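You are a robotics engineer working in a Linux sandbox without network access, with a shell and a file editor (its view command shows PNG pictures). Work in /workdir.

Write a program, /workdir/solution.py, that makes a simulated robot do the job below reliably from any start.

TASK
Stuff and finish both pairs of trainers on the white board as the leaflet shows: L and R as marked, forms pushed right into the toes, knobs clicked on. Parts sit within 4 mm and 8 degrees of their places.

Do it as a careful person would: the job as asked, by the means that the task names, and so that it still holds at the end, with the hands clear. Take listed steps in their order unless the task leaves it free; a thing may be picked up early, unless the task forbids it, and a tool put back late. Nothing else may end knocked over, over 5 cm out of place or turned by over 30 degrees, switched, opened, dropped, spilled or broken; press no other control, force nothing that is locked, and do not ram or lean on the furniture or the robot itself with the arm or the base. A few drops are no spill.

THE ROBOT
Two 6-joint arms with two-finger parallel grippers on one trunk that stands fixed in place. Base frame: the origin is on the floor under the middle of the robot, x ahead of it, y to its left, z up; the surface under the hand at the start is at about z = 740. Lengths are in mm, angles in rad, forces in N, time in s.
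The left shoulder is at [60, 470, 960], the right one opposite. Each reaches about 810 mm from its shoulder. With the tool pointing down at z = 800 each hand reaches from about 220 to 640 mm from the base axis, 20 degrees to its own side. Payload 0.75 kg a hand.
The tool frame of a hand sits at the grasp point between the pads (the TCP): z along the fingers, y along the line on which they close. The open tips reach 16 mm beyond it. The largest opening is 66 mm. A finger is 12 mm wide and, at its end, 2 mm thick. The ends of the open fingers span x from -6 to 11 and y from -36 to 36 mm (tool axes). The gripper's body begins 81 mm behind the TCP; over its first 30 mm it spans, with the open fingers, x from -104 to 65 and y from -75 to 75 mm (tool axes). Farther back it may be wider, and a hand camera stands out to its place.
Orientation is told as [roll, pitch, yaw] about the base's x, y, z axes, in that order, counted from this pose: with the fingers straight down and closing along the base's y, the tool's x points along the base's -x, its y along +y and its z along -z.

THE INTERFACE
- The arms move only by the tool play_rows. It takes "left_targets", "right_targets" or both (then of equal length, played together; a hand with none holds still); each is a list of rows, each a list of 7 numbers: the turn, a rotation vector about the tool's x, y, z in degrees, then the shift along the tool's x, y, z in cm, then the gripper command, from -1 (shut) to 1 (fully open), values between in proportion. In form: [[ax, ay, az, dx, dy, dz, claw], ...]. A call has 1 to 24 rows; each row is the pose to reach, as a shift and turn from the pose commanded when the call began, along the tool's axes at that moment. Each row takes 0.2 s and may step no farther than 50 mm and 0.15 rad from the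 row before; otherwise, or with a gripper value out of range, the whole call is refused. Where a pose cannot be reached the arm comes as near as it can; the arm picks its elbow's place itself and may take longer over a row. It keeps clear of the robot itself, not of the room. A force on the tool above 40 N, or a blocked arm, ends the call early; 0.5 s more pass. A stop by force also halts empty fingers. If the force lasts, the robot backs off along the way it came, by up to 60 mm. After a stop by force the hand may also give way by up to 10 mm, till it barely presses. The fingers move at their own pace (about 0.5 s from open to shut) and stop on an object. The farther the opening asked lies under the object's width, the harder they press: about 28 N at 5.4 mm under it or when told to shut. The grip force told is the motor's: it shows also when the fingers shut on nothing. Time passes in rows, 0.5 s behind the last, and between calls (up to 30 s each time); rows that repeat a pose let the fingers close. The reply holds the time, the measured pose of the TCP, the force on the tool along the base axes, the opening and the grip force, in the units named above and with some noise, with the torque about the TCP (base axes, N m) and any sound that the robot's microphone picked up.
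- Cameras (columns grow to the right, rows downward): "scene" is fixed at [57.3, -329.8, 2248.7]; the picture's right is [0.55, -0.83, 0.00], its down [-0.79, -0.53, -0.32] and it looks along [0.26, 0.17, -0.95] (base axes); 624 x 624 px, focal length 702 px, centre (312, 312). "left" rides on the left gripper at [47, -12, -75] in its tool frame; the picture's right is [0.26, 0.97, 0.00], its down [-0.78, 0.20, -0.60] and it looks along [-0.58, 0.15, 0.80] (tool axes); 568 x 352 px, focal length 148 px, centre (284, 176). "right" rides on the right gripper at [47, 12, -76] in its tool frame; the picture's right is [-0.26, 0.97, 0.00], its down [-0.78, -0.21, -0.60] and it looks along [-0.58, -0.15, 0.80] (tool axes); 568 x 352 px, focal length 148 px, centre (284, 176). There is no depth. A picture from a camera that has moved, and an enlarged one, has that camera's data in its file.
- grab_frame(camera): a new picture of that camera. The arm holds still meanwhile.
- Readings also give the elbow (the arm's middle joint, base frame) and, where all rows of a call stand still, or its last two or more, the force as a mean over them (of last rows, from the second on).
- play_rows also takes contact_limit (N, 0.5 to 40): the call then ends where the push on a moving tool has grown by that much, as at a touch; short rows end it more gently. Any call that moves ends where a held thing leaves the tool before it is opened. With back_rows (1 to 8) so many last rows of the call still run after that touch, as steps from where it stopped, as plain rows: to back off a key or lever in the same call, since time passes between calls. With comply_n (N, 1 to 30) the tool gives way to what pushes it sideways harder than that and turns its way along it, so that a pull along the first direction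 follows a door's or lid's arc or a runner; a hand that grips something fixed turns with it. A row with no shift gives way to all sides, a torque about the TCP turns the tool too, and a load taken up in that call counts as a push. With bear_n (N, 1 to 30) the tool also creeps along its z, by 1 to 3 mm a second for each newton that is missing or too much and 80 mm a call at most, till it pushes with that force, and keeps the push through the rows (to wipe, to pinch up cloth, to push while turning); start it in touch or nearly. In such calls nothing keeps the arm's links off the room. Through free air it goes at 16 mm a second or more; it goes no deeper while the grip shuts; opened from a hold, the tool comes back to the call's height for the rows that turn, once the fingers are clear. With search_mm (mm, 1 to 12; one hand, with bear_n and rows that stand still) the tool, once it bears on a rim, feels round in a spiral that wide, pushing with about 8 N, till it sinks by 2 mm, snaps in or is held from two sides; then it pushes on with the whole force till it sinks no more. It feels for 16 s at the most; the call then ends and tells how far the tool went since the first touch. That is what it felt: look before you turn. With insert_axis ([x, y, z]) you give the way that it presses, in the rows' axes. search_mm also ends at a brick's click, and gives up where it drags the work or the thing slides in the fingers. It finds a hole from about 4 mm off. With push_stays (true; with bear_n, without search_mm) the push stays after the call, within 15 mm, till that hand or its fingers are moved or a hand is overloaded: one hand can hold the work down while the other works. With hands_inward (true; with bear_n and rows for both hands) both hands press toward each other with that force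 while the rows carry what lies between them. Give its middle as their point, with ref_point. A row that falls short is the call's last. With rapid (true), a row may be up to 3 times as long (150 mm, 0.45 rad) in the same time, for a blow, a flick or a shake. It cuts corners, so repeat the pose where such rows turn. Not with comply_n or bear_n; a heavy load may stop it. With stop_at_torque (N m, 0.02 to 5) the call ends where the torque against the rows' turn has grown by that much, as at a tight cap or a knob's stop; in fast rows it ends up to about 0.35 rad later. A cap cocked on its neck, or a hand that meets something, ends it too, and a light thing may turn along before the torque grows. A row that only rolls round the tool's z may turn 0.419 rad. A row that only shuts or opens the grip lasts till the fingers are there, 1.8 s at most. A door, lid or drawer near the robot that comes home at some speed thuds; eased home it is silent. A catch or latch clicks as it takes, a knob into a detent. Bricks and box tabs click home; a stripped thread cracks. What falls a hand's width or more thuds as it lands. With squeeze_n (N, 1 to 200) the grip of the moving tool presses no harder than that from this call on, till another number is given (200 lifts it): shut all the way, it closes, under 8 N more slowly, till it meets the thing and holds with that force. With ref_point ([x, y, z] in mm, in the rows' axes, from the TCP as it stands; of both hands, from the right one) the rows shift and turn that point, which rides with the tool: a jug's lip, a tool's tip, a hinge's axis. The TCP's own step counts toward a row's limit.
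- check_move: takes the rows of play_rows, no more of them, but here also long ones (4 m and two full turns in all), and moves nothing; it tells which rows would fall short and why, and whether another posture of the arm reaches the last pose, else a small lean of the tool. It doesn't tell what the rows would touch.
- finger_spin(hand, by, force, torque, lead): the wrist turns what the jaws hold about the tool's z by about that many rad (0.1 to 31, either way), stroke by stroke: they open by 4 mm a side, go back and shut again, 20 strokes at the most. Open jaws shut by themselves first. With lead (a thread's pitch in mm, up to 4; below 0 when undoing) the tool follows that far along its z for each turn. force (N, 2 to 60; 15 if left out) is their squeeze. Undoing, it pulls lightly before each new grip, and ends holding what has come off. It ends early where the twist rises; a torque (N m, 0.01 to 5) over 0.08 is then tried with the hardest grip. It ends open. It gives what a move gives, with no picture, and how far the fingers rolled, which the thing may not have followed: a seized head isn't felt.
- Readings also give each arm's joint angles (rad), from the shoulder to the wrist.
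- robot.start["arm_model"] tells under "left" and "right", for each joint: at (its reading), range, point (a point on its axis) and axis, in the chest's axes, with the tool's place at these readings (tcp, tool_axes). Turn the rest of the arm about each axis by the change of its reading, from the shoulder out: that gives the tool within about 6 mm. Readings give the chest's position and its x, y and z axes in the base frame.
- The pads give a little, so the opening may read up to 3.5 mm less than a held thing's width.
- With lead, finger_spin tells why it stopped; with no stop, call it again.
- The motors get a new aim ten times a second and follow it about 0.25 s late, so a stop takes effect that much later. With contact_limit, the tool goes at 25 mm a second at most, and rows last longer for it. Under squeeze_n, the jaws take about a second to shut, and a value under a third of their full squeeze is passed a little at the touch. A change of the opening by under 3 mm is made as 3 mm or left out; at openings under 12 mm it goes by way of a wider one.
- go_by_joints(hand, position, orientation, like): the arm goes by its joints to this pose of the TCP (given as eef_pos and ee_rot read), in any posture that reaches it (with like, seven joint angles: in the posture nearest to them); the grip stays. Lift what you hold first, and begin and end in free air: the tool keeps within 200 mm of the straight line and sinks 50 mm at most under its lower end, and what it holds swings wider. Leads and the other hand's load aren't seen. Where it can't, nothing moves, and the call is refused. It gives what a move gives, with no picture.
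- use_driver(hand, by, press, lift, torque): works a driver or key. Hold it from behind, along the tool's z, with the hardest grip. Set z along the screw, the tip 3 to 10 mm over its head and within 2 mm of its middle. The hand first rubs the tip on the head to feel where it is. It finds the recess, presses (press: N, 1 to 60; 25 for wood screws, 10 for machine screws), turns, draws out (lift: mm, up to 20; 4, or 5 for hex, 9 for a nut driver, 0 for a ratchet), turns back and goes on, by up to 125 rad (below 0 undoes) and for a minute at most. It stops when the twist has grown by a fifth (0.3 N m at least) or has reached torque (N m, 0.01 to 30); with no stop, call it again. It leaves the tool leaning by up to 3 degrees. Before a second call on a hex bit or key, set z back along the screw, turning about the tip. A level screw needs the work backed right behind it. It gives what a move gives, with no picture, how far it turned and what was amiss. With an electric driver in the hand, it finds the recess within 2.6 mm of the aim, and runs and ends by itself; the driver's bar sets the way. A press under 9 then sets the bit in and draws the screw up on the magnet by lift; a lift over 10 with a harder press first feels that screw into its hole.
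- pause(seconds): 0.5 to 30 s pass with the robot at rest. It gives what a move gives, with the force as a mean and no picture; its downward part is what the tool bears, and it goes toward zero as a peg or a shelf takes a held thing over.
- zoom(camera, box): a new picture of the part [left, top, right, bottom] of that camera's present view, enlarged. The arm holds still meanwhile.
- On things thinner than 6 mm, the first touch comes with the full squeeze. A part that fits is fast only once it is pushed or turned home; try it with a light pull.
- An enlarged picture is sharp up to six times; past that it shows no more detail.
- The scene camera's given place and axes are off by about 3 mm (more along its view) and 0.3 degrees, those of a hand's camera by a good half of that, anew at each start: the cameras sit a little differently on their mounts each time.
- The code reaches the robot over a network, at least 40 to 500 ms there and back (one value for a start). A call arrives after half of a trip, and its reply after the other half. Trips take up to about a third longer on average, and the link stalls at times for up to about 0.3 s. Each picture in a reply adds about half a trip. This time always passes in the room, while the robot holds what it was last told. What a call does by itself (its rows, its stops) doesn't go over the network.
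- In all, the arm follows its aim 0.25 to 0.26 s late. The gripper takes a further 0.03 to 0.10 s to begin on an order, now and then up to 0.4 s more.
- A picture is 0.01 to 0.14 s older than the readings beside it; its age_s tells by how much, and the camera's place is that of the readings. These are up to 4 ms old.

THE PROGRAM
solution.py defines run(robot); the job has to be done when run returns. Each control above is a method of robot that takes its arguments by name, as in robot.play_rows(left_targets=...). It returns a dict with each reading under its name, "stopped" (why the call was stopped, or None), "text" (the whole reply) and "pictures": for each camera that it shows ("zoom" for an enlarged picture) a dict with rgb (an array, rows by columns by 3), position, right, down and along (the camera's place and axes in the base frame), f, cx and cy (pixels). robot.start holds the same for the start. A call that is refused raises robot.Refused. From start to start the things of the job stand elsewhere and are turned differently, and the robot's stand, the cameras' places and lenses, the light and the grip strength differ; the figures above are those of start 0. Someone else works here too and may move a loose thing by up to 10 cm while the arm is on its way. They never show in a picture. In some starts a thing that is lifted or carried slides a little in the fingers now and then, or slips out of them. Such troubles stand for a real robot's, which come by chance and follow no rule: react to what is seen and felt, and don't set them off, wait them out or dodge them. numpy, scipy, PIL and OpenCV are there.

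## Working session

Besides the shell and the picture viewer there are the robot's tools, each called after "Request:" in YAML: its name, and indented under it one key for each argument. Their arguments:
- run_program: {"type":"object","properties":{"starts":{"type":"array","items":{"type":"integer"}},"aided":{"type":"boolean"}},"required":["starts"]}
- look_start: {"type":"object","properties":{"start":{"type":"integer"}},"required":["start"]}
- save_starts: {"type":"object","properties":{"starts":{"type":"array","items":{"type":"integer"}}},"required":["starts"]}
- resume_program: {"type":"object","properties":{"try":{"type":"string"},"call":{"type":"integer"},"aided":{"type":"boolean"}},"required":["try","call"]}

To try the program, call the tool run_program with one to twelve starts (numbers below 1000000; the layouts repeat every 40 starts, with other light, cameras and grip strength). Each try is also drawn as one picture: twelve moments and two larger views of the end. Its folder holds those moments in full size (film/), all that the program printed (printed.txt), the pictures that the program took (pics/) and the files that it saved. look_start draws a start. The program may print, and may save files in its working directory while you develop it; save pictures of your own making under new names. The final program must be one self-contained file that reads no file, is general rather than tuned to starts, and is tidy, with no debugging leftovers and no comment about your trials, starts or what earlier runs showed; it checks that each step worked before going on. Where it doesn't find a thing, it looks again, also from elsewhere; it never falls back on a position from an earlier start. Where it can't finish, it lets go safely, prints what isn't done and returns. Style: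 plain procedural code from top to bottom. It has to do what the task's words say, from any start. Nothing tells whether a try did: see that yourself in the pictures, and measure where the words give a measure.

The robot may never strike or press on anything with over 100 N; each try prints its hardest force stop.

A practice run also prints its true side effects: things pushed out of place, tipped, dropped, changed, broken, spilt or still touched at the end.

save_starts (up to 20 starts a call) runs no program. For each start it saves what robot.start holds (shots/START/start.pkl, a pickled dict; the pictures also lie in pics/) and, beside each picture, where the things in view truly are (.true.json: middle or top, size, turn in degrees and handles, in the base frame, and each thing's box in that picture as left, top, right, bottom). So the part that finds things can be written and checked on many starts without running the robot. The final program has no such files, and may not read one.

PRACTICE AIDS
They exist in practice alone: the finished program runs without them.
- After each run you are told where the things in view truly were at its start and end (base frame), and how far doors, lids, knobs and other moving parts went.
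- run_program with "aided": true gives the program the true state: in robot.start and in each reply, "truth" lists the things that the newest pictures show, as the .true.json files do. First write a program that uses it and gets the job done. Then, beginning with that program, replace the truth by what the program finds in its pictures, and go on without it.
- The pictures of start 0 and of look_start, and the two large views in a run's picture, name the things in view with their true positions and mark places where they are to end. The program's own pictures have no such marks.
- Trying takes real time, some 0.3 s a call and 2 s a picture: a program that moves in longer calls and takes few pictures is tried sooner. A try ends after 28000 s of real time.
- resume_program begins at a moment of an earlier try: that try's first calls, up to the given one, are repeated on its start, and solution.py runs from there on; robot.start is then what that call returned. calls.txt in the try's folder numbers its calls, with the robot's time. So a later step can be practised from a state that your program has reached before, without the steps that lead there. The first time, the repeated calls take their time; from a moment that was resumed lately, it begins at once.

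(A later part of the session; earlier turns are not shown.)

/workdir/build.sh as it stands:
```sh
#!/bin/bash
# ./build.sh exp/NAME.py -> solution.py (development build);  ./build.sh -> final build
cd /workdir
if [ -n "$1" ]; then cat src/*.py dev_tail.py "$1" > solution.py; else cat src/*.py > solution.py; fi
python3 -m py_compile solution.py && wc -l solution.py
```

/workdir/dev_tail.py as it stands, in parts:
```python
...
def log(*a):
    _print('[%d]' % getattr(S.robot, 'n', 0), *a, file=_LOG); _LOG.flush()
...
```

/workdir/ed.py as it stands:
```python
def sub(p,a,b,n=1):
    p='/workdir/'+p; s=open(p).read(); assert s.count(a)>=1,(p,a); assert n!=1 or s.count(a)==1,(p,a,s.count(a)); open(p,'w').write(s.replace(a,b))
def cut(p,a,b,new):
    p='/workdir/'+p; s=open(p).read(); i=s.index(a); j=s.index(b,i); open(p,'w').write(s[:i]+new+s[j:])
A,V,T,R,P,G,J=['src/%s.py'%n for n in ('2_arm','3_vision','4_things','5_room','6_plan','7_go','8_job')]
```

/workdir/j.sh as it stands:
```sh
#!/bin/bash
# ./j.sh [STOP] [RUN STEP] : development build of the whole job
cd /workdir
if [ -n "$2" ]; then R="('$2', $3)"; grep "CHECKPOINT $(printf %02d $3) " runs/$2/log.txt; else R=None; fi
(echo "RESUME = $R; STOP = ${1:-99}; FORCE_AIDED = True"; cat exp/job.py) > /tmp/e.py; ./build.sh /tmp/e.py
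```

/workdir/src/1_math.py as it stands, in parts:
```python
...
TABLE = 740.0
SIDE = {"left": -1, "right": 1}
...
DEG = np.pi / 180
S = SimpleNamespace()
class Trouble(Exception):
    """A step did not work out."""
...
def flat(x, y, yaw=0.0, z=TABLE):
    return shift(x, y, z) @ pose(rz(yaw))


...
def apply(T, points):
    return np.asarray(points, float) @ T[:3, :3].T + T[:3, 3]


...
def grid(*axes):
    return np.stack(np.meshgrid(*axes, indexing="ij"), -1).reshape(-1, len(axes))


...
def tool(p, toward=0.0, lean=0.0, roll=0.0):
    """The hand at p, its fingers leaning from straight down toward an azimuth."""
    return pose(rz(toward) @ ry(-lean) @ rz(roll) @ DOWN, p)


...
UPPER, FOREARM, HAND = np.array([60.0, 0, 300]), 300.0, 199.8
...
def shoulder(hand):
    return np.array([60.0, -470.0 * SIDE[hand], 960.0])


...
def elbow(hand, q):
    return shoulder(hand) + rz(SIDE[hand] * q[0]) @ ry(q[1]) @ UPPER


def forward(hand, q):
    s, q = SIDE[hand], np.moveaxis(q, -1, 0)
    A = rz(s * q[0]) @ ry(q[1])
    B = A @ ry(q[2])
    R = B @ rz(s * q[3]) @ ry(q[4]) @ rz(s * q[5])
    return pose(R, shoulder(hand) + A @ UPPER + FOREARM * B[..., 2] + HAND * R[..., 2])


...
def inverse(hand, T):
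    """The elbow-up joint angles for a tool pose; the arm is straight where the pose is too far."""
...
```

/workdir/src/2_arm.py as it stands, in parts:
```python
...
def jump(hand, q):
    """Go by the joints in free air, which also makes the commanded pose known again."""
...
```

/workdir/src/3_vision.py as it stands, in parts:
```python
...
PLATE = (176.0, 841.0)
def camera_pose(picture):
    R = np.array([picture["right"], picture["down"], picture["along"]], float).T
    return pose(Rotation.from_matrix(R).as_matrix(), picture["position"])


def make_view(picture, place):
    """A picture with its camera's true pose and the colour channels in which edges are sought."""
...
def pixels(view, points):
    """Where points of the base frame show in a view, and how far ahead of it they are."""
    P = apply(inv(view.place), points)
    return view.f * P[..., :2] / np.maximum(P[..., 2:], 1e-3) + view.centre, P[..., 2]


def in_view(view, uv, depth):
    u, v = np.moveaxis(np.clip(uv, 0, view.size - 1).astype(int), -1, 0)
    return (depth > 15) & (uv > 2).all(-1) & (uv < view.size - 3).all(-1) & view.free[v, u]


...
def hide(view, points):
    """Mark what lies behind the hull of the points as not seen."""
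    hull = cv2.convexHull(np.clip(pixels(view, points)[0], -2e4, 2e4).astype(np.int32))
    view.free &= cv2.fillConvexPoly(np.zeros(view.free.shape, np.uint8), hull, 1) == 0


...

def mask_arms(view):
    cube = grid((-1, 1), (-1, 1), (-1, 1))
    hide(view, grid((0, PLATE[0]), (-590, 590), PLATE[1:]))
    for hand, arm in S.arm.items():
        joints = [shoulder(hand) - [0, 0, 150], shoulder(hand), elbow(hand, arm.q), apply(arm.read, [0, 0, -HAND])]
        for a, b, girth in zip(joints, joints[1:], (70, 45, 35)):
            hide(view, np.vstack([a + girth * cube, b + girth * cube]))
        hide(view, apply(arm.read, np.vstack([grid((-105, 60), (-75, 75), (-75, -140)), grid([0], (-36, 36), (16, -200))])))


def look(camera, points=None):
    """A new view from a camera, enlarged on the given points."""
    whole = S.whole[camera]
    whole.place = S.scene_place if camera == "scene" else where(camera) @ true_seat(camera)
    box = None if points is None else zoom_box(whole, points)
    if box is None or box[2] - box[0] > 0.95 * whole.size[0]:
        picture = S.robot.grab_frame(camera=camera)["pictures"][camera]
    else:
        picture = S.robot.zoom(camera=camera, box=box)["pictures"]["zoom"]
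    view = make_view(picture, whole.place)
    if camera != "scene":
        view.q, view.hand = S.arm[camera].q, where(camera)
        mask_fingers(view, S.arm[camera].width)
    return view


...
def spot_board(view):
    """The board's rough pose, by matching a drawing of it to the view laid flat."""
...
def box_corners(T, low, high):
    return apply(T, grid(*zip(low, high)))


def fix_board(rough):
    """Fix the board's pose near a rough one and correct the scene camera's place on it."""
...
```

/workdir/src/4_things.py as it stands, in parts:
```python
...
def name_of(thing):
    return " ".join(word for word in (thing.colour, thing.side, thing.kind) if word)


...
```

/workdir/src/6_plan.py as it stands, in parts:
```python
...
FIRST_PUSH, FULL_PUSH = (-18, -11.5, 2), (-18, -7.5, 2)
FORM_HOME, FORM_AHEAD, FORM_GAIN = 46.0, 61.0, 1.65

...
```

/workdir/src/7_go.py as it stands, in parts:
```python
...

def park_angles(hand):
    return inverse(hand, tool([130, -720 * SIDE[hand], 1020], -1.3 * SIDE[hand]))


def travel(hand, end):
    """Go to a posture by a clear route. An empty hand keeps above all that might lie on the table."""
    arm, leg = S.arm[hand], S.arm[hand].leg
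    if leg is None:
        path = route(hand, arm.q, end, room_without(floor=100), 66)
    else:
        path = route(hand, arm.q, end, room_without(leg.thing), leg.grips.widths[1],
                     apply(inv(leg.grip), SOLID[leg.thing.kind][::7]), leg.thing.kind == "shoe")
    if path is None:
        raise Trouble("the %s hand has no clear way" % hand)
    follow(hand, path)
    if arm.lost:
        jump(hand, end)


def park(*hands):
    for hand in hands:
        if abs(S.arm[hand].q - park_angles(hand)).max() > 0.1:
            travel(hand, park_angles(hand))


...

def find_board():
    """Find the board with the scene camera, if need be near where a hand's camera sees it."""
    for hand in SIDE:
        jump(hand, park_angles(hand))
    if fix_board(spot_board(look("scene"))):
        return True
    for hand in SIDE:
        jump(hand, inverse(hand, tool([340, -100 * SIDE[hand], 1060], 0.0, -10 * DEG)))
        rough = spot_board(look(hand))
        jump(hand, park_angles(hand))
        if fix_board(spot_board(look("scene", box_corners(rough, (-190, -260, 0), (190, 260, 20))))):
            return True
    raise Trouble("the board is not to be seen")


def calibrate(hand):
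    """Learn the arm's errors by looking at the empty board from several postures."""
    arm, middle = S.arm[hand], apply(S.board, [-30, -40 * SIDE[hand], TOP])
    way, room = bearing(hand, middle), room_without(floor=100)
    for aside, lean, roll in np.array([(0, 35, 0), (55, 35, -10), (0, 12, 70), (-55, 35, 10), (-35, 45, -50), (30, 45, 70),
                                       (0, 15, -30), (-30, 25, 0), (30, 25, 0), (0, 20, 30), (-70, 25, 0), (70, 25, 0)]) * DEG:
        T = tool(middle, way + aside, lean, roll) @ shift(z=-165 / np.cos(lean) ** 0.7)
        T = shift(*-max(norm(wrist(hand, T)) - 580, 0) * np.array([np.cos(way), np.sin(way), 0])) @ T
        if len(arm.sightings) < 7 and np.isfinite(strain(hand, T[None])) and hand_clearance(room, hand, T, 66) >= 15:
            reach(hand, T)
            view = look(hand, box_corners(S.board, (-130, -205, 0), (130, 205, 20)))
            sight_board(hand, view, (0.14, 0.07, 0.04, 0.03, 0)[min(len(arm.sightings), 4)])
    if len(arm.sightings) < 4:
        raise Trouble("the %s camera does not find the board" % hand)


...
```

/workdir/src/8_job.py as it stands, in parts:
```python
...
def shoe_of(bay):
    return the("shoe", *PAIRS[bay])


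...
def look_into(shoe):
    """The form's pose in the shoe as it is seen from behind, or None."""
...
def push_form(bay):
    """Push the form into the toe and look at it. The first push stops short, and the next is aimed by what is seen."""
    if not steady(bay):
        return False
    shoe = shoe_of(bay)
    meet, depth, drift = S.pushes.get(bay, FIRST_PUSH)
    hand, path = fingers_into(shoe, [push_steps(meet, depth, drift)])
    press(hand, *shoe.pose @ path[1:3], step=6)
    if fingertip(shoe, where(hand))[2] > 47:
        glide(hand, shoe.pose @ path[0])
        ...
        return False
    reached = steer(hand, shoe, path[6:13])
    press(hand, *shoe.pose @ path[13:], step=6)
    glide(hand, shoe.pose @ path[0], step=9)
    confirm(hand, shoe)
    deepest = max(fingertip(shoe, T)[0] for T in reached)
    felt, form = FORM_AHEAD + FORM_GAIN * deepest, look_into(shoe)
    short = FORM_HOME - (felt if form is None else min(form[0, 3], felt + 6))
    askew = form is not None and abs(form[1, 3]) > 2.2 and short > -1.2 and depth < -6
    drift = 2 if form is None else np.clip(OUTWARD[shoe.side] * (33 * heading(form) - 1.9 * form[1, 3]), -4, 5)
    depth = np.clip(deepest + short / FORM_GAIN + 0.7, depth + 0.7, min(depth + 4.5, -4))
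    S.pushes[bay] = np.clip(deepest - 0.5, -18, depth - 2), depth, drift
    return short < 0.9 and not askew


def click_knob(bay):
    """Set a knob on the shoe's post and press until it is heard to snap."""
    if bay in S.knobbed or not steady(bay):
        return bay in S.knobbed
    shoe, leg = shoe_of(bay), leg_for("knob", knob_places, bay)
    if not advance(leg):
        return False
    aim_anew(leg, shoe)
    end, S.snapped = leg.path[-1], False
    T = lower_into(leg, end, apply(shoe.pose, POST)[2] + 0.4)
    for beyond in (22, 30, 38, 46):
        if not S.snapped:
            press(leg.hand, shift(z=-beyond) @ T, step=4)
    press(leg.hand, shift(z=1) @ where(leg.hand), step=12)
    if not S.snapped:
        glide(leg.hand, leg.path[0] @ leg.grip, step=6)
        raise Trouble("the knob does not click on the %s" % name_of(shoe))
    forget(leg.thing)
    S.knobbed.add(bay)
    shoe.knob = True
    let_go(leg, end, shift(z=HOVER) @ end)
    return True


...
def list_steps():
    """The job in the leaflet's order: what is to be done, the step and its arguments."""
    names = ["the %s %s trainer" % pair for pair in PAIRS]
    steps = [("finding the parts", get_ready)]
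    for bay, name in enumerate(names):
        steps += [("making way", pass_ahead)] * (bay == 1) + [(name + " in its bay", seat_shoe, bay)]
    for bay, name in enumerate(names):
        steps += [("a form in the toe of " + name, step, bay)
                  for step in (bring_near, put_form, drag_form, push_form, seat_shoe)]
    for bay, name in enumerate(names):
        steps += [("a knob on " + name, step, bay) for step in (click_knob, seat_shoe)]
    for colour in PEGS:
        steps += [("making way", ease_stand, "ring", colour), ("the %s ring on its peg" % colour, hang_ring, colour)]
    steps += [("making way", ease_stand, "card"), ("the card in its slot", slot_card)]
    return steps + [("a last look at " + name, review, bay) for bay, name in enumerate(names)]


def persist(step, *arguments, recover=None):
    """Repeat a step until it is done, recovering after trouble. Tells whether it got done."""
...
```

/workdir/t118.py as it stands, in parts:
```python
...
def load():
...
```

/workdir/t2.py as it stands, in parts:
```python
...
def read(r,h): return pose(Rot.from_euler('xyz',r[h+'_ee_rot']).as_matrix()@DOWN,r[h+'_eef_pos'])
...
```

```bash
cd /workdir; cat > t122.py <<'E'
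exec(open('/workdir/off.py').read())
seen=pickle.load(open('w/scenes.pkl','rb'))
cube = grid((-1, 1), (-1, 1), (-1, 1))
def mask_arm(view,hand,q):
    T=forward(hand,q)
    joints = [shoulder(hand) - [0, 0, 150], shoulder(hand), elbow(hand, q), apply(T, [0, 0, -HAND])]
    for a, b, girth in zip(joints, joints[1:], (70, 45, 35)):
        hide(view, np.vstack([a + girth * cube, b + girth * cube]))
    hide(view, apply(T, np.vstack([grid((-105, 60), (-75, 75), (-75, -140)), grid([0], (-36, 36), (16, -200))])))
pts=grid(np.arange(300,720,20),np.arange(-580,581,20),[TABLE]); brd=grid(np.arange(320,720,20),np.arange(-280,301,20),[TABLE])
for s in sorted(seen,key=lambda s:-seen[s]['along'][2]):
    d=dict(seen[s],rgb=np.zeros((624,624,3))); out=[]
    for hand in SIDE:
        o=[]
        for a in (1.3,1.9,2.5):
            v=make_view(d,camera_pose(d)); q=inverse(hand, tool([130, -720 * SIDE[hand], 1020], -1.3 * SIDE[hand])); q[0]+=1.3-a
            b0=in_view(v,*pixels(v,pts)).mean(); b1=in_view(v,*pixels(v,brd)).mean(); mask_arm(v,hand,q)
            o.append((b0-in_view(v,*pixels(v,pts)).mean(),b1-in_view(v,*pixels(v,brd)).mean()))
        out.append(np.array(o).T)
    if max(o[0,0] for o in out)>0.03: print(s,np.array(d['position']).round(),'%.2f'%b0,'L',*out[0],'R',*out[1])
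print(inverse('left', tool([130, 720, 1020], 1.3)),inverse('right', tool([130, -720, 1020], -1.3)))
E
python3 t122.py
```

```text
327 [ -26. 1043. 1263.] 1.00 L [0.81 0.06 0.07] [1.   0.02 0.02] R [0. 0. 0.] [0. 0. 0.]
20 [  61.  937. 1499.] 1.00 L [0.14 0.   0.  ] [0.12 0.   0.  ] R [0. 0. 0.] [0. 0. 0.]
19 [  40.  918. 1488.] 1.00 L [0.26 0.   0.03] [0.26 0.   0.  ] R [0. 0. 0.] [0. 0. 0.]
219 [-367. 1181. 2165.] 1.00 L [0.21 0.08 0.1 ] [0.2  0.14 0.17] R [0. 0. 0.] [0. 0. 0.]
1 [-140.  488. 1754.] 0.95 L [0.07 0.09 0.1 ] [0.01 0.02 0.02] R [0. 0. 0.] [0. 0. 0.]
[-1.3  -0.32  2.04 -0.    1.42  0.  ] [-1.3  -0.32  2.04  0.    1.42  0.  ]
```

```bash
cd /workdir; for s in 343 336 344; do echo == $s; grep -E "STEP .*(push_form|drag_form)|RESULT|pushed|Trouble|fingers [0-9]" runs/081_start$s/log.txt | awk '/push_form/{p=1} /drag_form/{p=0} p' | cut -c1-230; done
```

```text
== 343
[302] STEP 9 push_form (0,) cpu 26
[302]   fingers 0.0 left
[323]   RESULT seen 37.8,0.6,-2.0 
[323]   pushed False -43.8,1,40 -31.8,-0,26 -21.7,-0,23 -20.4,-1,25 -19.3,-1,28 -16.3,-0,31 -12.7,1,36 -15.6,2,38 -14.7,1,37 -22.1,1,23 -20.7,-0,25 -19.6,0,28 -16.7,1,31 -13.1,2,36 -15.9,3,38 -15.0,2,37 next [-13.6  -7.4  -2.3]
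[323]   fingers 0.0 left
[345]   RESULT seen 47.1,-3.0,-0.3 
[345]   pushed False -44.7,1,41 -31.7,-1,26 -22.2,1,24 -17.7,0,27 -14.4,1,32 -11.7,-1,38 -8.5,-1,41 -11.5,-2,44 -9.4,-1,41 -22.0,1,24 -17.6,0,27 -14.2,0,32 -11.5,-1,38 -8.3,-2,41 -11.3,-2,44 -9.2,-1,41 next [-8.8 -6.7  5. ]
[345]   fingers 0.0 left
[367]   RESULT seen 48.8,-1.8,-1.8 
[367]   pushed True -44.2,0,40 -32.3,1,26 -22.4,-1,23 -15.6,-2,31 -9.6,-2,39 -8.8,0,41 -7.5,2,42 -10.4,3,43 -9.5,3,42 -22.1,-0,23 -15.3,-1,31 -9.3,-1,39 -8.5,1,41 -7.2,3,42 -10.0,3,43 -9.1,3,42 next [-8.  -6.   2.5]
[387]   fingers 0.3 right
[387]   fingers 0.0 right
[387]   fingers 0.0 left
[387]   fingers 0.0 left
[387]   fingers 0.0 right
[387]   fingers 0.0 right
[387]   fingers 0.0 left
[387]   fingers 0.0 left
[387]   fingers 0.0 right
[387]   fingers 0.0 right
[387]   fingers 0.0 left
[387]   fingers 0.0 left
[387]   fingers 0.0 right
[387]   fingers 0.0 right
[387]   fingers 0.0 left
[387]   fingers 0.0 left
[458] STEP 14 push_form (1,) cpu 38
[458]   fingers 0.0 left
[479]   RESULT seen 40.2,-0.0,2.0 
[479]   pushed False -45.1,0,42 -31.9,1,26 -21.2,1,23 -19.0,2,26 -18.0,0,28 -15.7,-0,32 -12.7,-2,36 -14.4,-0,39 -13.8,-2,37 -21.2,1,23 -18.9,2,26 -18.0,1,28 -15.6,-0,32 -12.7,-2,36 -14.3,-0,39 -13.7,-2,37 next [-13.2  -8.4  -1.2]
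[479]   fingers 0.0 left
[501]   RESULT seen 45.3,1.7,2.3 
[501]   pushed True -44.5,-0,41 -31.9,0,26 -22.0,-0,24 -17.7,0,30 -13.8,0,35 -11.3,-0,37 -9.5,0,39 -12.8,1,43 -10.7,-0,39 -22.2,-1,24 -17.9,-0,30 -14.0,-0,35 -11.6,-1,37 -9.7,-0,39 -13.0,1,43 -10.9,-0,39 next [-10.2  -7.7   1.9]
[570]   fingers 0.0 right
[570]   fingers 0.0 right
[620] STEP 19 push_form (2,) cpu 43
[620]   fingers 0.0 right
[641]   RESULT seen 40.9,3.4,2.7 
[641]   pushed False -44.5,1,41 -31.2,-0,25 -21.5,-1,23 -18.8,-1,26 -17.3,-1,29 -14.4,0,32 -12.0,2,37 -14.3,2,40 -13.7,0,37 -21.9,-2,23 -19.3,-2,26 -17.8,-2,29 -14.8,-1,32 -12.6,1,37 -14.8,1,40 -14.2,-1,37 next [-13.1  -8.8  -4. ]
[641]   fingers 0.0 right
[663]   RESULT seen 45.3,1.1,3.0 
[663]   pushed True -44.3,0,41 -31.7,-1,26 -21.6,0,22 -17.1,2,30 -13.9,1,35 -12.0,-1,37 -9.7,-2,41 -13.3,-4,42 -10.5,-1,42 -21.8,0,22 -17.3,2,30 -14.0,1,35 -12.1,-1,37 -9.8,-2,41 -13.4,-4,42 -10.7,-1,42 next [-10.3  -8.1  -0.3]
[684]   fingers 0.0 right
[684]   fingers 0.2 right
[731] STEP 24 push_form (3,) cpu 46
[731]   fingers 0.2 right
[752]   RESULT seen 41.9,-1.0,4.8 
[752]   pushed False -43.9,-0,42 -31.7,-3,26 -20.9,-0,26 -19.1,-1,27 -17.8,-1,30 -14.9,-1,34 -12.0,-2,37 -14.9,-4,39 -12.4,-3,37 -22.4,-2,26 -20.5,-3,27 -19.2,-3,30 -16.3,-3,34 -13.4,-4,37 -16.1,-6,39 -13.8,-5,37 next [-13.9 -10.2
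[752]   fingers 0.2 right
[774]   RESULT seen 44.2,0.5,1.4 
[774]   pushed False -44.6,-2,41 -30.6,-2,27 -21.4,-2,26 -17.7,-3,29 -13.8,-2,33 -11.9,-1,36 -10.5,2,39 -13.5,-0,40 -10.7,3,41 -22.4,-3,26 -18.6,-3,29 -14.8,-3,33 -12.8,-2,36 -11.5,1,39 -14.5,-0,40 -11.7,2,41 next [-12.   -9.5   0
[774]   fingers 0.2 right
[796]   RESULT seen 45.9,0.5,3.0 
[796]   pushed True -43.4,-1,41 -29.7,-2,27 -21.5,-1,26 -17.0,-2,31 -11.0,-1,36 -9.4,-1,39 -9.1,-2,40 -12.2,-2,42 -10.7,-2,40 -21.8,-1,26 -17.3,-2,31 -11.3,-1,36 -9.7,-1,39 -9.4,-2,40 -12.5,-2,42 -11.0,-1,40 next [-10.7  -8.7  -0.
== 336
[306] STEP 9 push_form (0,) cpu 21
[306]   fingers 0.0 left
[327]   RESULT seen 41.2,3.1,-0.8 
[327]   pushed False -44.0,1,42 -31.4,-1,26 -22.1,-1,24 -20.1,0,26 -18.1,-1,28 -15.7,-0,31 -11.9,2,36 -14.6,0,38 -12.6,0,39 -22.9,-1,24 -20.9,-0,26 -18.9,-2,28 -16.5,-1,31 -12.7,2,36 -15.4,0,38 -13.4,0,39 next [-13.2  -9.1  -4. ]
[327]   fingers 0.0 left
[349]   RESULT seen 44.4,1.5,1.5 
[349]   pushed False -44.2,-0,42 -31.0,-0,25 -21.8,0,24 -18.4,1,29 -14.2,2,33 -11.6,-1,36 -9.1,-3,40 -13.3,-2,41 -11.5,-2,39 -22.3,0,24 -18.8,1,29 -14.6,1,33 -12.0,-1,36 -9.5,-3,40 -13.7,-2,41 -11.9,-2,39 next [-10.   -7.9  -2. ]
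[349]   fingers 0.0 left
[371]   RESULT seen 46.9,0.4,2.4 
[371]   pushed True -44.4,0,40 -31.5,-0,25 -22.0,1,22 -15.9,0,30 -10.4,1,39 -9.3,-1,41 -8.0,-0,42 -11.6,-1,43 -9.7,-1,41 -22.0,0,22 -16.0,-0,30 -10.5,0,39 -9.4,-2,41 -8.0,-1,42 -11.7,-2,43 -9.7,-2,41 next [-9.2 -7.2  0.6]
[396] Trouble: the left arm was stopped: stopped in row 1 (left hand): the held thing left the tool; the commanded pose is now the measured one
[450]   fingers 1.2 left
[450]   fingers 0.2 left
[450]   fingers 0.0 right
[450]   fingers 0.0 right
[450]   fingers 0.0 left
[450]   fingers 0.0 left
[450]   fingers 0.0 right
[450]   fingers 0.0 right
[450]   fingers 0.0 left
[450]   fingers 0.0 left
[450]   fingers 0.0 right
[450]   fingers 0.0 right
[450]   fingers 0.0 left
[450]   fingers 0.0 left
[450]   fingers 0.2 right
[450]   fingers 0.2 right
[450]   fingers 0.2 left
[450]   fingers 0.2 left
[532] STEP 14 push_form (1,) cpu 37
[532]   fingers 0.0 left
[553]   RESULT seen 41.2,-0.9,-0.6 
[553]   pushed False -44.1,-1,41 -32.4,0,27 -22.2,2,26 -20.7,-0,26 -19.3,0,28 -16.2,0,32 -13.2,-1,36 -15.0,-2,38 -12.8,0,39 -22.7,2,26 -21.1,-0,26 -19.7,0,28 -16.6,0,32 -13.7,-1,36 -15.4,-2,38 -13.3,0,39 next [-13.8  -9.7  -1.4]
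[553]   fingers 0.0 left
[575]   RESULT seen 42.6,0.6,0.0 
[575]   pushed False -44.1,-1,41 -32.1,1,25 -21.8,-0,24 -18.8,-1,28 -15.3,-1,33 -13.8,-0,36 -11.7,1,38 -14.0,0,41 -12.1,1,39 -21.7,-0,24 -18.8,-1,28 -15.2,-1,33 -13.8,-0,36 -11.7,1,38 -13.9,0,41 -12.1,1,39 next [-12.2  -8.9   1.1]
[575]   fingers 0.0 left
[597]   RESULT seen 44.4,-1.3,-0.0 
[597]   pushed False -45.6,0,41 -32.9,1,27 -22.2,-1,25 -17.9,1,30 -13.6,-0,35 -11.8,1,38 -10.0,-2,41 -12.7,-0,42 -11.8,0,42 -22.4,-1,25 -18.0,0,30 -13.7,-0,35 -11.9,1,38 -10.2,-2,41 -12.9,-0,42 -12.0,0,42 next [-10.7  -8.2  -2.4]
[597]   fingers 0.0 left
[619]   RESULT seen 45.2,-0.7,-0.4 
[619]   pushed True -44.5,-1,41 -32.4,0,27 -22.1,-1,24 -17.1,-1,30 -12.7,1,39 -11.1,-0,40 -9.5,1,41 -13.6,1,42 -11.6,2,41 -22.2,-0,24 -17.2,-1,30 -12.8,1,39 -11.2,0,40 -9.6,2,41 -13.7,2,42 -11.7,3,41 next [-10.1  -7.5  -1.1]
[696]   fingers 6.9 right
[696]   fingers 2.5 right
[696]   fingers 0.0 right
[696]   fingers 0.0 right
[696]   fingers 0.0 left
[696]   fingers 0.0 left
[696]   fingers 0.0 right
[696]   fingers 0.0 right
[696]   fingers 0.0 left
[696]   fingers 0.0 left
[696]   fingers 0.0 right
[696]   fingers 0.0 right
[696]   fingers 0.0 left
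[696]   fingers 0.0 left
[696]   fingers 0.2 right
[696]   fingers 0.2 right
[696]   fingers 0.2 left
[696]   fingers 0.2 left
[784] STEP 19 push_form (2,) cpu 50
[784]   fingers 0.0 right
[805]   RESULT seen 43.2,1.7,3.3 
[805]   pushed False -44.5,-2,42 -32.9,-1,27 -22.2,-1,24 -20.1,1,24 -18.4,-1,28 -15.6,1,32 -12.7,1,36 -15.1,-0,41 -13.8,1,37 -21.7,-3,24 -19.7,-1,24 -17.8,-3,28 -15.2,-1,32 -12.2,-0,36 -14.6,-2,41 -13.3,-1,37 next [-12.7  -9.8  -1
[805]   fingers 0.0 right
[827]   RESULT seen 45.1,2.0,3.6 
[827]   pushed False -45.1,-0,41 -31.9,-0,26 -21.3,-1,25 -17.4,1,30 -13.4,1,35 -12.1,-1,37 -10.7,-1,39 -13.1,1,40 -11.7,-2,39 -21.3,-1,25 -17.4,0,30 -13.4,1,35 -12.1,-1,37 -10.7,-1,39 -13.1,1,40 -11.7,-2,39 next [-11.2  -9.1  -1.7
[827]   fingers 0.0 right
[849]   RESULT seen 46.6,1.3,3.4 
[849]   pushed True -43.9,-0,42 -31.2,-2,26 -21.1,-1,24 -16.4,2,29 -11.2,2,35 -10.4,-1,38 -9.4,-2,40 -11.5,0,41 -9.7,-2,40 -21.0,-1,24 -16.2,1,29 -11.1,2,35 -10.3,-1,38 -9.2,-2,40 -11.4,0,41 -9.5,-2,40 next [-10.4  -8.4  -0.6]
[883]   fingers 0.0 right
[883]   fingers 0.9 right
[883]   fingers 0.0 right
[883]   fingers 0.0 right
[883]   fingers 0.0 left
[883]   fingers 0.0 left
[883]   fingers 0.0 right
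[883]   fingers 0.0 right
[883]   fingers 0.0 left
[883]   fingers 0.0 left
[883]   fingers 0.0 right
[883]   fingers 0.0 right
[883]   fingers 0.0 left
[883]   fingers 0.0 left
[883]   fingers 0.2 right
[883]   fingers 0.2 right
[883]   fingers 0.2 left
[883]   fingers 0.2 left
[934] STEP 24 push_form (3,) cpu 58
[934]   fingers 0.9 right
[955]   RESULT seen 38.0,-0.5,0.1 
[955]   pushed False -45.4,3,42 -32.5,5,27 -22.6,6,27 -20.7,4,29 -18.0,2,30 -15.9,3,32 -13.8,2,36 -15.6,1,39 -14.4,2,38 -25.1,9,27 -23.3,7,29 -20.6,5,30 -18.5,6,32 -16.4,5,36 -18.4,3,39 -17.1,4,38 next [-16.9 -10.8  -1. ]
[955]   fingers 0.4 right
[977]   RESULT seen 43.2,-0.3,-2.8 
[977]   pushed False -44.6,4,42 -32.0,7,29 -22.4,6,28 -20.2,6,30 -17.3,3,32 -14.6,3,34 -11.2,4,38 -14.8,2,40 -11.5,5,39 -22.1,9,28 -20.0,9,30 -17.1,5,32 -14.5,6,34 -11.0,6,38 -14.7,4,40 -11.3,7,39 next [-11.5  -8.6   1.1]
[977]   fingers 0.2 right
[999]   RESULT seen 45.3,-0.3,-2.0 
[999]   pushed True -44.8,3,43 -32.3,3,26 -21.8,3,25 -17.3,3,30 -12.4,2,37 -10.8,1,39 -9.6,1,40 -12.6,1,42 -11.4,-0,41 -22.2,3,25 -17.7,3,30 -12.7,2,37 -11.2,1,39 -9.9,1,40 -13.0,2,42 -11.8,-0,41 next [-10.4  -7.9   0.5]
== 344
[262] STEP 9 push_form (0,) cpu 17
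[262]   fingers 0.0 left
[283]   RESULT seen 40.7,2.1,-0.2 
[283]   pushed False -44.3,0,41 -31.5,0,26 -21.9,-1,24 -19.5,-0,26 -17.9,-0,28 -14.6,-0,32 -10.8,-0,37 -14.8,1,39 -14.4,1,38 -22.0,-0,24 -19.7,0,26 -18.1,0,28 -14.7,-0,32 -10.9,-0,37 -14.9,2,39 -14.5,2,38 next [-11.4  -7.   -4. ]
[283]   fingers 0.0 left
[305]   RESULT seen 47.8,-2.9,4.9 
[305]   pushed True -43.2,1,41 -31.3,-0,25 -21.4,1,23 -17.0,2,29 -11.4,1,37 -8.5,0,40 -7.3,-1,42 -10.8,-2,44 -7.8,-4,43 -21.1,1,23 -16.7,2,29 -11.1,0,37 -8.3,0,40 -7.0,-1,42 -10.6,-2,44 -7.5,-4,43 next [-8.3 -6.3  5. ]
[323]   fingers 0.0 left
[323]   fingers 0.0 left
[383] STEP 14 push_form (1,) cpu 23
[383]   fingers 0.0 left
[404]   RESULT seen 38.5,-3.7,-1.3 
[404]   pushed False -43.8,1,41 -31.2,-1,26 -21.6,1,24 -19.6,-0,26 -18.2,1,27 -16.2,-1,32 -12.9,-2,37 -15.8,-0,38 -15.3,-2,37 -21.5,1,24 -19.5,-1,26 -18.2,1,27 -16.2,-1,32 -12.9,-3,37 -15.7,-1,38 -15.2,-2,37 next [-13.4  -7.7  -4.
[404]   fingers 0.0 left
[426]   RESULT seen 47.1,0.8,-3.4 
[426]   pushed True -44.9,0,41 -31.9,-1,27 -22.9,1,23 -17.9,-2,29 -14.0,-3,34 -11.1,-0,38 -8.8,4,42 -9.9,1,46 -7.8,3,43 -22.8,1,23 -17.9,-2,29 -13.9,-3,34 -11.0,-1,38 -8.7,3,42 -9.8,0,46 -7.7,2,43 next [-9.  -7.   3.5]
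[442]   fingers 0.0 left
[442]   fingers 0.0 left
[503] STEP 19 push_form (2,) cpu 28
[503]   fingers 0.0 left
[524]   RESULT seen 38.1,1.3,1.4 
[524]   pushed False -44.8,1,41 -31.5,-0,25 -22.1,-0,21 -20.4,-0,24 -19.3,-0,27 -16.4,0,30 -12.2,1,36 -15.8,1,37 -13.4,1,37 -23.0,-0,21 -21.3,-0,24 -20.2,-0,27 -17.4,0,30 -13.1,1,36 -16.7,1,37 -14.3,1,37 next [-13.6  -7.6  -1.6]
[524]   fingers 0.0 left
[546]   RESULT seen 47.7,-2.4,3.5 
[546]   pushed True -44.4,1,40 -30.5,0,25 -21.8,1,24 -18.6,1,27 -14.7,1,33 -12.3,-1,36 -9.0,-1,41 -11.6,0,43 -8.5,-3,43 -21.7,1,24 -18.5,1,27 -14.7,1,33 -12.2,-2,36 -8.9,-2,41 -11.5,0,43 -8.4,-3,43 next [-8.9 -6.9  5. ]
[604]   fingers 0.0 right
[604]   fingers 0.2 right
[661] STEP 24 push_form (3,) cpu 32
[661]   fingers 0.2 right
[682]   RESULT seen 40.0,-0.5,0.8 
[682]   pushed False -44.6,2,42 -31.4,2,27 -22.7,3,24 -20.8,2,25 -18.5,2,28 -15.3,1,32 -12.9,1,35 -15.2,0,38 -14.4,1,38 -22.2,4,24 -20.3,3,25 -18.0,2,28 -14.9,2,32 -12.5,1,35 -14.8,1,38 -13.9,2,38 next [-13.   -8.2  -1.4]
[682]   fingers 0.2 right
[704]   RESULT seen 46.4,-0.6,-0.5 
[704]   pushed True -43.7,0,41 -32.3,2,26 -23.2,2,23 -19.3,1,29 -15.6,1,33 -13.1,3,37 -10.3,3,41 -13.4,-0,43 -11.2,2,42 -21.8,3,23 -17.8,2,29 -14.2,1,33 -11.6,3,37 -8.9,3,41 -12.0,0,43 -9.8,2,42 next [-9.5 -7.5 -0.9]
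```

```bash
cd /workdir; python3 t116.py 081 | cut -c1-200; cat > t123.py <<'E'
import pickle,numpy as np
np.set_printoptions(precision=2,suppress=True,linewidth=200)
rows,done=pickle.load(open('w/push2.pkl','rb'))
A=np.array([[*p['S'],p['tip'],p['nx'][1],p['nx'][2],*c['S'],c['tip']] for p,c in rows])
print(len(A))
for lo,hi in ((30,38.5),(38.5,40),(40,41.5),(41.5,43),(43,44),(44,45.5),(45.5,50)):
    k=(A[:,0]>=lo)&(A[:,0]<hi); B=A[k]
    dd=B[:,4]-B[:,3]; dx=B[:,6]-B[:,0]
    print(lo,hi,k.sum(),'cmd-tip %.2f'%dd.mean(),'tip gain %.2f+-%.2f'%((B[:,9]-B[:,3]).mean(),(B[:,9]-B[:,3]-dd).std()),'dx %.2f'%dx.mean(),'x %.2f+-%.2f'%(B[:,6].mean(),B[:,6].std()),'max',B[:,6].max() if k.any() else 0)
X=np.c_[np.ones(len(A)),A[:,4]-A[:,3]]; Y=A[:,6]-A[:,0]; b=np.linalg.lstsq(X,Y,rcond=None)[0]; print(b,(Y-X@b).std())
for lo,hi in ((42,44),(44,45),(45,46),(46,47),(47,48),(48,52)):
    k=(A[:,6]>=lo)&(A[:,6]<hi); print('x',lo,hi,k.sum(),'y %.2f+-%.2f'%(A[k,7].mean(),A[k,7].std()),'yaw %.1f+-%.1f'%(A[k,8].mean(),A[k,8].std()), 'drift',A[k,5].mean())
E
python3 t116.py 078 079 080 081 >/dev/null; python3 t123.py
```

```text
44 44 [46.35 -0.05  1.15] [0.95 1.09 2.3 ]
y [-2.9 -2.4 -1.8 -1.8 -1.7 -1.4 -1.4 -1.2 -1.   1.3  1.3  1.5  1.7  1.8]
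0 [46.6  -0.42  1.1 ] [1.05 1.22 1.91]
1 [45.99 -0.11  1.  ] [0.71 1.06 2.2 ]
2 [46.33  0.46  3.03] [0.79 1.16 0.9 ]
3 [46.48 -0.14 -0.55] [1.07 0.64 2.33]
push 2 44
  y 1,y1,yaw1,drift,dx [ 0.23  0.08  0.13 -0.15 -0.17] res 1.12 raw 0.04 1.37
  yaw 1,y1,yaw1,drift,dx [-0.86  0.1   0.7  -0.51  0.2 ] res 1.10 raw 1.26 2.12
  x 40.929545454545455 -> 45.16590909090908 1.9160735397988657 37.1 47.8
push 3 20
  y 1,y1,yaw1,drift,dx [ 0.51  5.11 -1.37  2.62 -0.2 ] res 0.61 raw 0.15 1.03
  yaw 1,y1,yaw1,drift,dx [ 0.81 -3.78  1.79 -2.53 -0.4 ] res 1.01 raw 0.26 2.49
  x 43.69500000000001 -> 46.3 1.1853269591129696 44.4 48.8
081.323 0 l [44.9  0.4  1. ] tip -10.4 [-10.9, -8.5, -0.1] -> [47.   0.2  1.1] tip -8.6
081.323 1 l [43.2 -0.6 -2. ] tip -9.7 [-10.2, -7.3, -0.0] -> [46.7  0.4  1. ] tip -9.0
081.323 3 r [42.8 -2.3 -2.8] tip -9.0 [-9.5, -6.3, 2.8] -> [48.5 -0.7 -4.8] tip -6.6
081.326 0 l [44.7  0.1  0.3] tip -10.2 [-10.7, -8.7, 0.1] -> [45.5  0.2  0.9] tip -9.4
081.326 3 r [44.8 -1.3  1.5] tip -9.9 [-10.5, -8.5, 3.3] -> [45.9  0.4 -0.9] tip -9.9
081.331 1 l [42.9  1.8  1.7] tip -12.2 [-12.7, -9.7, -2.4] -> [45.3  0.9  3.3] tip -10.4
081.332 1 l [43.1  2.4  0.2] tip -11.4 [-11.9, -8.6, -4.0] -> [45.8  1.8  0.9] tip -9.7
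081.332 3 r [43.8  1.5 -0.5] tip -10.4 [-10.9, -8.3, -3.1] -> [46.3 -0.4  1.3] tip -8.9
081.333 3 r [44.5 -0.9 -5. ] tip -8.8 [-9.3, -7.2, -1.1] -> [47.4 -1.4 -3.9] tip -8.7
081.334 1 l [37.1 -0.9  0.3] tip -13.2 [-13.7, -7.1, 1.8] -> [45.6 -1.8 -4. ] tip -8.9
081.336 0 l [44.4  1.5  1.5] tip -9.5 [-10.0, -7.9, -2.0] -> [46.9  0.4  2.4] tip -8.0
081.336 1 l [42.6 -0.6 -0. ] tip -11.7 [-12.2, -8.9, 1.1] -> [44.4  1.3  0. ] tip -10.2
081.336 1 l [44.4  1.3  0. ] tip -10.2 [-10.7, -8.2, -2.4] -> [45.2  0.7  0.4] tip -9.6
081.336 2 r [45.1  2.   3.6] tip -10.7 [-11.2, -9.1, -1.7] -> [46.6  1.3  3.4] tip -9.2
081.336 3 r [43.2  0.3  2.8] tip -11.0 [-11.5, -8.6, 1.1] -> [45.3  0.3  2. ] tip -9.9
081.338 1 l [44.1  1.   1.3] tip -11.4 [-11.9, -8.6, -1.2] -> [45.6  0.5  1.4] tip -9.3
081.338 3 r [42.  3.  4.] tip -12.0 [-12.5, -8.9, -3.4] -> [45.   1.8  4. ] tip -10.1
081.338 3 r [45.   1.8  4. ] tip -10.1 [-10.6, -8.2, -1.1] -> [48.3 -0.6  1.4] tip -8.9
081.343 0 l [47.1 -3.  -0.3] tip -8.3 [-8.8, -6.7, 5.0] -> [48.8 -1.8 -1.8] tip -7.2
081.343 3 r [44.2 -0.5 -1.4] tip -11.5 [-12.0, -9.5, 0.2] -> [45.9 -0.5 -3. ] tip -9.4
238
30 38.5 10 cmd-tip 5.44 tip gain 4.83+-0.60 dx 5.98 x 43.99+-2.08 max 47.7
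38.5 40 49 cmd-tip 4.41 tip gain 3.43+-0.76 dx 5.44 x 44.79+-1.43 max 48.0
40 41.5 87 cmd-tip 3.61 tip gain 2.89+-0.77 dx 4.72 x 45.41+-1.70 max 47.9
41.5 43 52 cmd-tip 2.80 tip gain 2.06+-0.79 dx 3.00 x 45.19+-1.51 max 48.5
43 44 27 cmd-tip 2.33 tip gain 1.41+-0.78 dx 2.35 x 45.79+-0.95 max 48.1
44 45.5 11 cmd-tip 1.86 tip gain 1.13+-0.60 dx 1.87 x 46.43+-0.89 max 48.3
45.5 50 1 cmd-tip 1.60 tip gain 1.10+-0.00 dx 1.70 x 48.80+-0.00 max 48.8
[-0.61  1.36] 1.7794722009730861
x 42 44 38 y 0.55+-1.70 yaw 0.0+-1.9 drift -2.2315789473684213
x 44 45 47 y 0.34+-1.27 yaw 0.4+-1.9 drift -2.3574468085106384
x 45 46 57 y 0.21+-1.13 yaw 0.8+-2.0 drift -1.8245614035087716
x 46 47 61 y 0.04+-0.82 yaw 1.6+-1.7 drift -2.624590163934426
x 47 48 25 y -0.68+-1.11 yaw 1.2+-2.1 drift -2.164
x 48 52 5 y -1.08+-0.51 yaw -2.2+-2.3 drift 1.98
```

```bash
cd /workdir; python3 - <<'E'
exec(open('/workdir/ed.py').read())
cut(V,'def mask_arms(view):','def look(camera','''def mask_arm(view, hand, q):
    cube, T = grid((-1, 1), (-1, 1), (-1, 1)), forward(hand, q)
    joints = [shoulder(hand) - [0, 0, 150], shoulder(hand), elbow(hand, q), apply(T, [0, 0, -HAND])]
    for a, b, girth in zip(joints, joints[1:], (70, 45, 35)):
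        hide(view, np.vstack([a + girth * cube, b + girth * cube]))
    hide(view, apply(T, np.vstack([grid((-105, 60), (-75, 75), (-75, -140)), grid([0], (-36, 36), (16, -200))])))


''')
sub(V,'''    mask_arms(view)
''','''    hide(view, grid((0, PLATE[0]), (-590, 590), PLATE[1:]))
    for hand, arm in S.arm.items():
        mask_arm(view, hand, arm.q)
''')
cut(G,'def park_angles(hand):','def travel','''def beside(hand, way=1.3):
    """The posture with the hand drawn in and the arm turned that far to its own side."""
    return inverse(hand, flat(*shoulder(hand)[:2], -way * SIDE[hand], 1020) @ tool((260, 0, 0)))


def parking_posture(hand):
    """Beside the table, or farther back if the arm would hide the table from the scene camera there."""
    table, shown = grid(np.arange(300, 720, 20), np.arange(-580, 581, 20), [TABLE]), []
    postures = beside(hand), beside(hand, 1.9)
    for q in postures:
        view = make_view(S.robot.start["pictures"]["scene"], S.scene_place)
        mask_arm(view, hand, q)
        shown.append(in_view(view, *pixels(view, table)).mean())
    return postures[int(shown[1] > shown[0] + 0.15)]


''')
sub(G,'''        if abs(S.arm[hand].q - park_angles(hand)).max() > 0.1:
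            travel(hand, park_angles(hand))
''','''        if abs(S.arm[hand].q - S.arm[hand].parked).max() > 0.1:
            travel(hand, S.arm[hand].parked)
''')
cut(G,'def find_board():','def calibrate','''def swing_through(hand, *postures):
    """Go by the joints, high over a table that is not yet known, through the postures."""
    for q in postures:
        if S.arm[hand].lost or abs(S.arm[hand].q - q).max() > 0.1:
            jump(hand, q)


def find_board():
    """Find the board with the scene camera, if need be near where a hand's camera sees it."""
    for hand, arm in S.arm.items():
        arm.parked = parking_posture(hand)
        swing_through(hand, beside(hand), arm.parked)
    if fix_board(spot_board(look("scene"))):
        return True
    for hand, arm in S.arm.items():
        swing_through(hand, beside(hand), inverse(hand, tool([340, -100 * SIDE[hand], 1060], 0.0, -10 * DEG)))
        rough = spot_board(look(hand))
        swing_through(hand, beside(hand), arm.parked)
        if fix_board(spot_board(look("scene", box_corners(rough, (-190, -260, 0), (190, 260, 20))))):
            return True
    raise Trouble("the board is not to be seen")


''')
sub(P,'FORM_HOME, FORM_AHEAD, FORM_GAIN = 46.0,','FORM_HOME, FORM_AHEAD, FORM_GAIN = 46.2,')
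sub(J,'short > -1.2 and depth < -6','short > -0.3 and depth < -6')
sub(J,'deepest + short / FORM_GAIN + 0.7, depth + 0.7','deepest + 0.7 * short / FORM_GAIN + 0.7, depth + 0.6')
sub(J,'''    S.pushes[bay] = np.clip(deepest - 0.5, -18, depth - 2), depth, drift
    return short < 0.9 and not askew
''','''    S.pushes[bay], S.pushed_at = (np.clip(deepest - 0.5, -18, depth - 2), depth, drift), S.stands[bay]
    return short < 0.9 and not askew


def keep_form(bay):
    """Look whether the form is still home now that the shoe is in its bay. If it has slid back, push it anew."""
    form = look_into(shoe_of(bay))
    if form is None or form[0, 3] > FORM_HOME - 2.5:
        return True
    S.pushes[bay], S.stands[bay], shoe_of(bay).placed = FIRST_PUSH, S.pushed_at, False
    if not all([persist(step, bay, recover=survey) for step in (push_form, seat_shoe)]):
        raise Trouble("the form does not stay in the toe of the %s" % name_of(shoe_of(bay)))
    return False
''')
sub(J,'for step in (bring_near, put_form, drag_form, push_form, seat_shoe)]','for step in (bring_near, put_form, drag_form, push_form, seat_shoe, keep_form)]')
sub(J,'"""Push the form into the toe and look at it. The first push stops short, and the next is aimed by what is seen."""','"""Push the form toward the toe and look at it. Each push is aimed by what was seen, a little short of the end."""')
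E
grep -n "park_angles\|mask_arms" src/*.py exp/job.py dev_tail.py; sed -n 120,140p exp/job.py; grep -n "def look_into" -A12 src/8_job.py
```

```text
        if i == 0: persist(find_board)
        ok = persist(*steps[i][1:], recover=survey)
        if AIDED and steps[i][1].__name__ in ('put_form', 'click_knob'):
            keep(look('scene', box_corners(bay_pose(steps[i][2]), (-120, -60, 0), (120, 60, 90))), 'after'); log('  AFTER', in_shoe(shoe_of(steps[i][2])))
        if not ok:
            print('FAILED at', i, steps[i][0]); break
    persist(clear_hands)
    keep(look('scene', box_corners(S.board, (-150, -220, 0), (150, 220, 90))), 'end')
    if AIDED:
        for t in known('shoe'): log('END', name_of(t), in_shoe(t))
        for t in S.robot.truth:
            if t['name'].split()[-1] in ('knob', 'ring', 'card'): log('END', t['name'], rel(shift(*OFF) @ true_pose(t)), t['tilt'])

def state(hand, shoe):
    F = np.round(S.robot.last.get(hand + '_ft_force', 0))
    peek(hand, 'tip'); t1 = S.robot.truth
    s = shift(*OFF) @ true_pose(nearest_truth('shoe', shoe.pose[:3, 3] + [0, 0, 47]))
    tg = [t for t in t1 if 'tongue' in t['name'] and norm(np.array(t['centre']) - apply(s, [2, 0, 65])) < 40]
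    return 'F %s tip %s true %s tongue %s %s' % (F, np.round((inv(shoe.pose) @ where(hand) @ TIP)[:3, 3], 1), np.round((inv(s) @ where(hand) @ TIP)[:3, 3], 1), [x for k, x in tg[0].items() if k in TONGUE_KEYS] if tg else '?', in_shoe(shoe))
TONGUE_KEYS = ('now',)
153:def look_into(shoe):
154-    """The form's pose in the shoe as it is seen from behind, or None."""
155-    for aside in (0, 12 * DEG):
156-        turn, lean = grid((0, -12, 12), (15, 28)).T * DEG
157-        hand = go_to_look(shoe.pose @ pose(rz(turn)) @ tool((-60, 0, 120), 0.0, lean), 3 * abs(abs(turn) - aside))
158-        if hand is not None and sight(hand, shoe):
159-            form = form_in(look(hand, box_corners(shoe.pose, (-25, -22, 15), (0, 22, 50))), shoe)
160-            if form is not None:
161-                return form
162-    return None
163-
164-
165-def check_form(bay):
```

```bash
cd /workdir; python3 - <<'E'
exec(open('/workdir/ed.py').read())
cut(J,'''    form = look_into(shoe_of(bay))
    if form is None or form[0, 3] > FORM_HOME - 2.5:''','def click_knob','''    for slack in (2.5, 3.2, 4):
        form = look_into(shoe_of(bay))
        if form is None or form[0, 3] > FORM_HOME - slack:
            return True
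        S.pushes[bay], S.stands[bay], shoe_of(bay).placed = FIRST_PUSH, S.pushed_at, False
        if not all([persist(step, bay, recover=survey) for step in (push_form, seat_shoe)]):
            break
    raise Trouble("the form does not stay in the toe of the %s" % name_of(shoe_of(bay)))


''')
sub('exp/job.py',"        if i == 0: persist(find_board)\n","        if i == 0 and not persist(find_board): return\n        if i == 0: log('parked', [S.arm[h].parked[0] for h in SIDE])\n")
E
cat > t124.py <<'E'
exec(open('/workdir/off.py').read())
from types import SimpleNamespace as N
for s in (327,343):
    d=json.load(open('runs/081_start%d/pics/000_scene.json'%s)); d['rgb']=np.zeros((624,624,3))
    S.robot=N(start=dict(pictures=dict(scene=d))); S.scene_place=camera_pose(d)
    print([parking_posture(h) for h in SIDE], forward('left',parking_posture('left'))[:3,3])
E
python3 t124.py; cp -r src bak/src_15; ./j.sh
```

```text
[array([-1.9 , -0.32,  2.04, -0.  ,  1.42, -0.  ]), array([-1.3 , -0.32,  2.04,  0.  ,  1.42, -0.  ])] [ -24.06  716.04 1020.  ]
[array([-1.3 , -0.32,  2.04, -0.  ,  1.42, -0.  ]), array([-1.3 , -0.32,  2.04,  0.  ,  1.42, -0.  ])] [ 129.55  720.53 1020.  ]
2393 solution.py
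```

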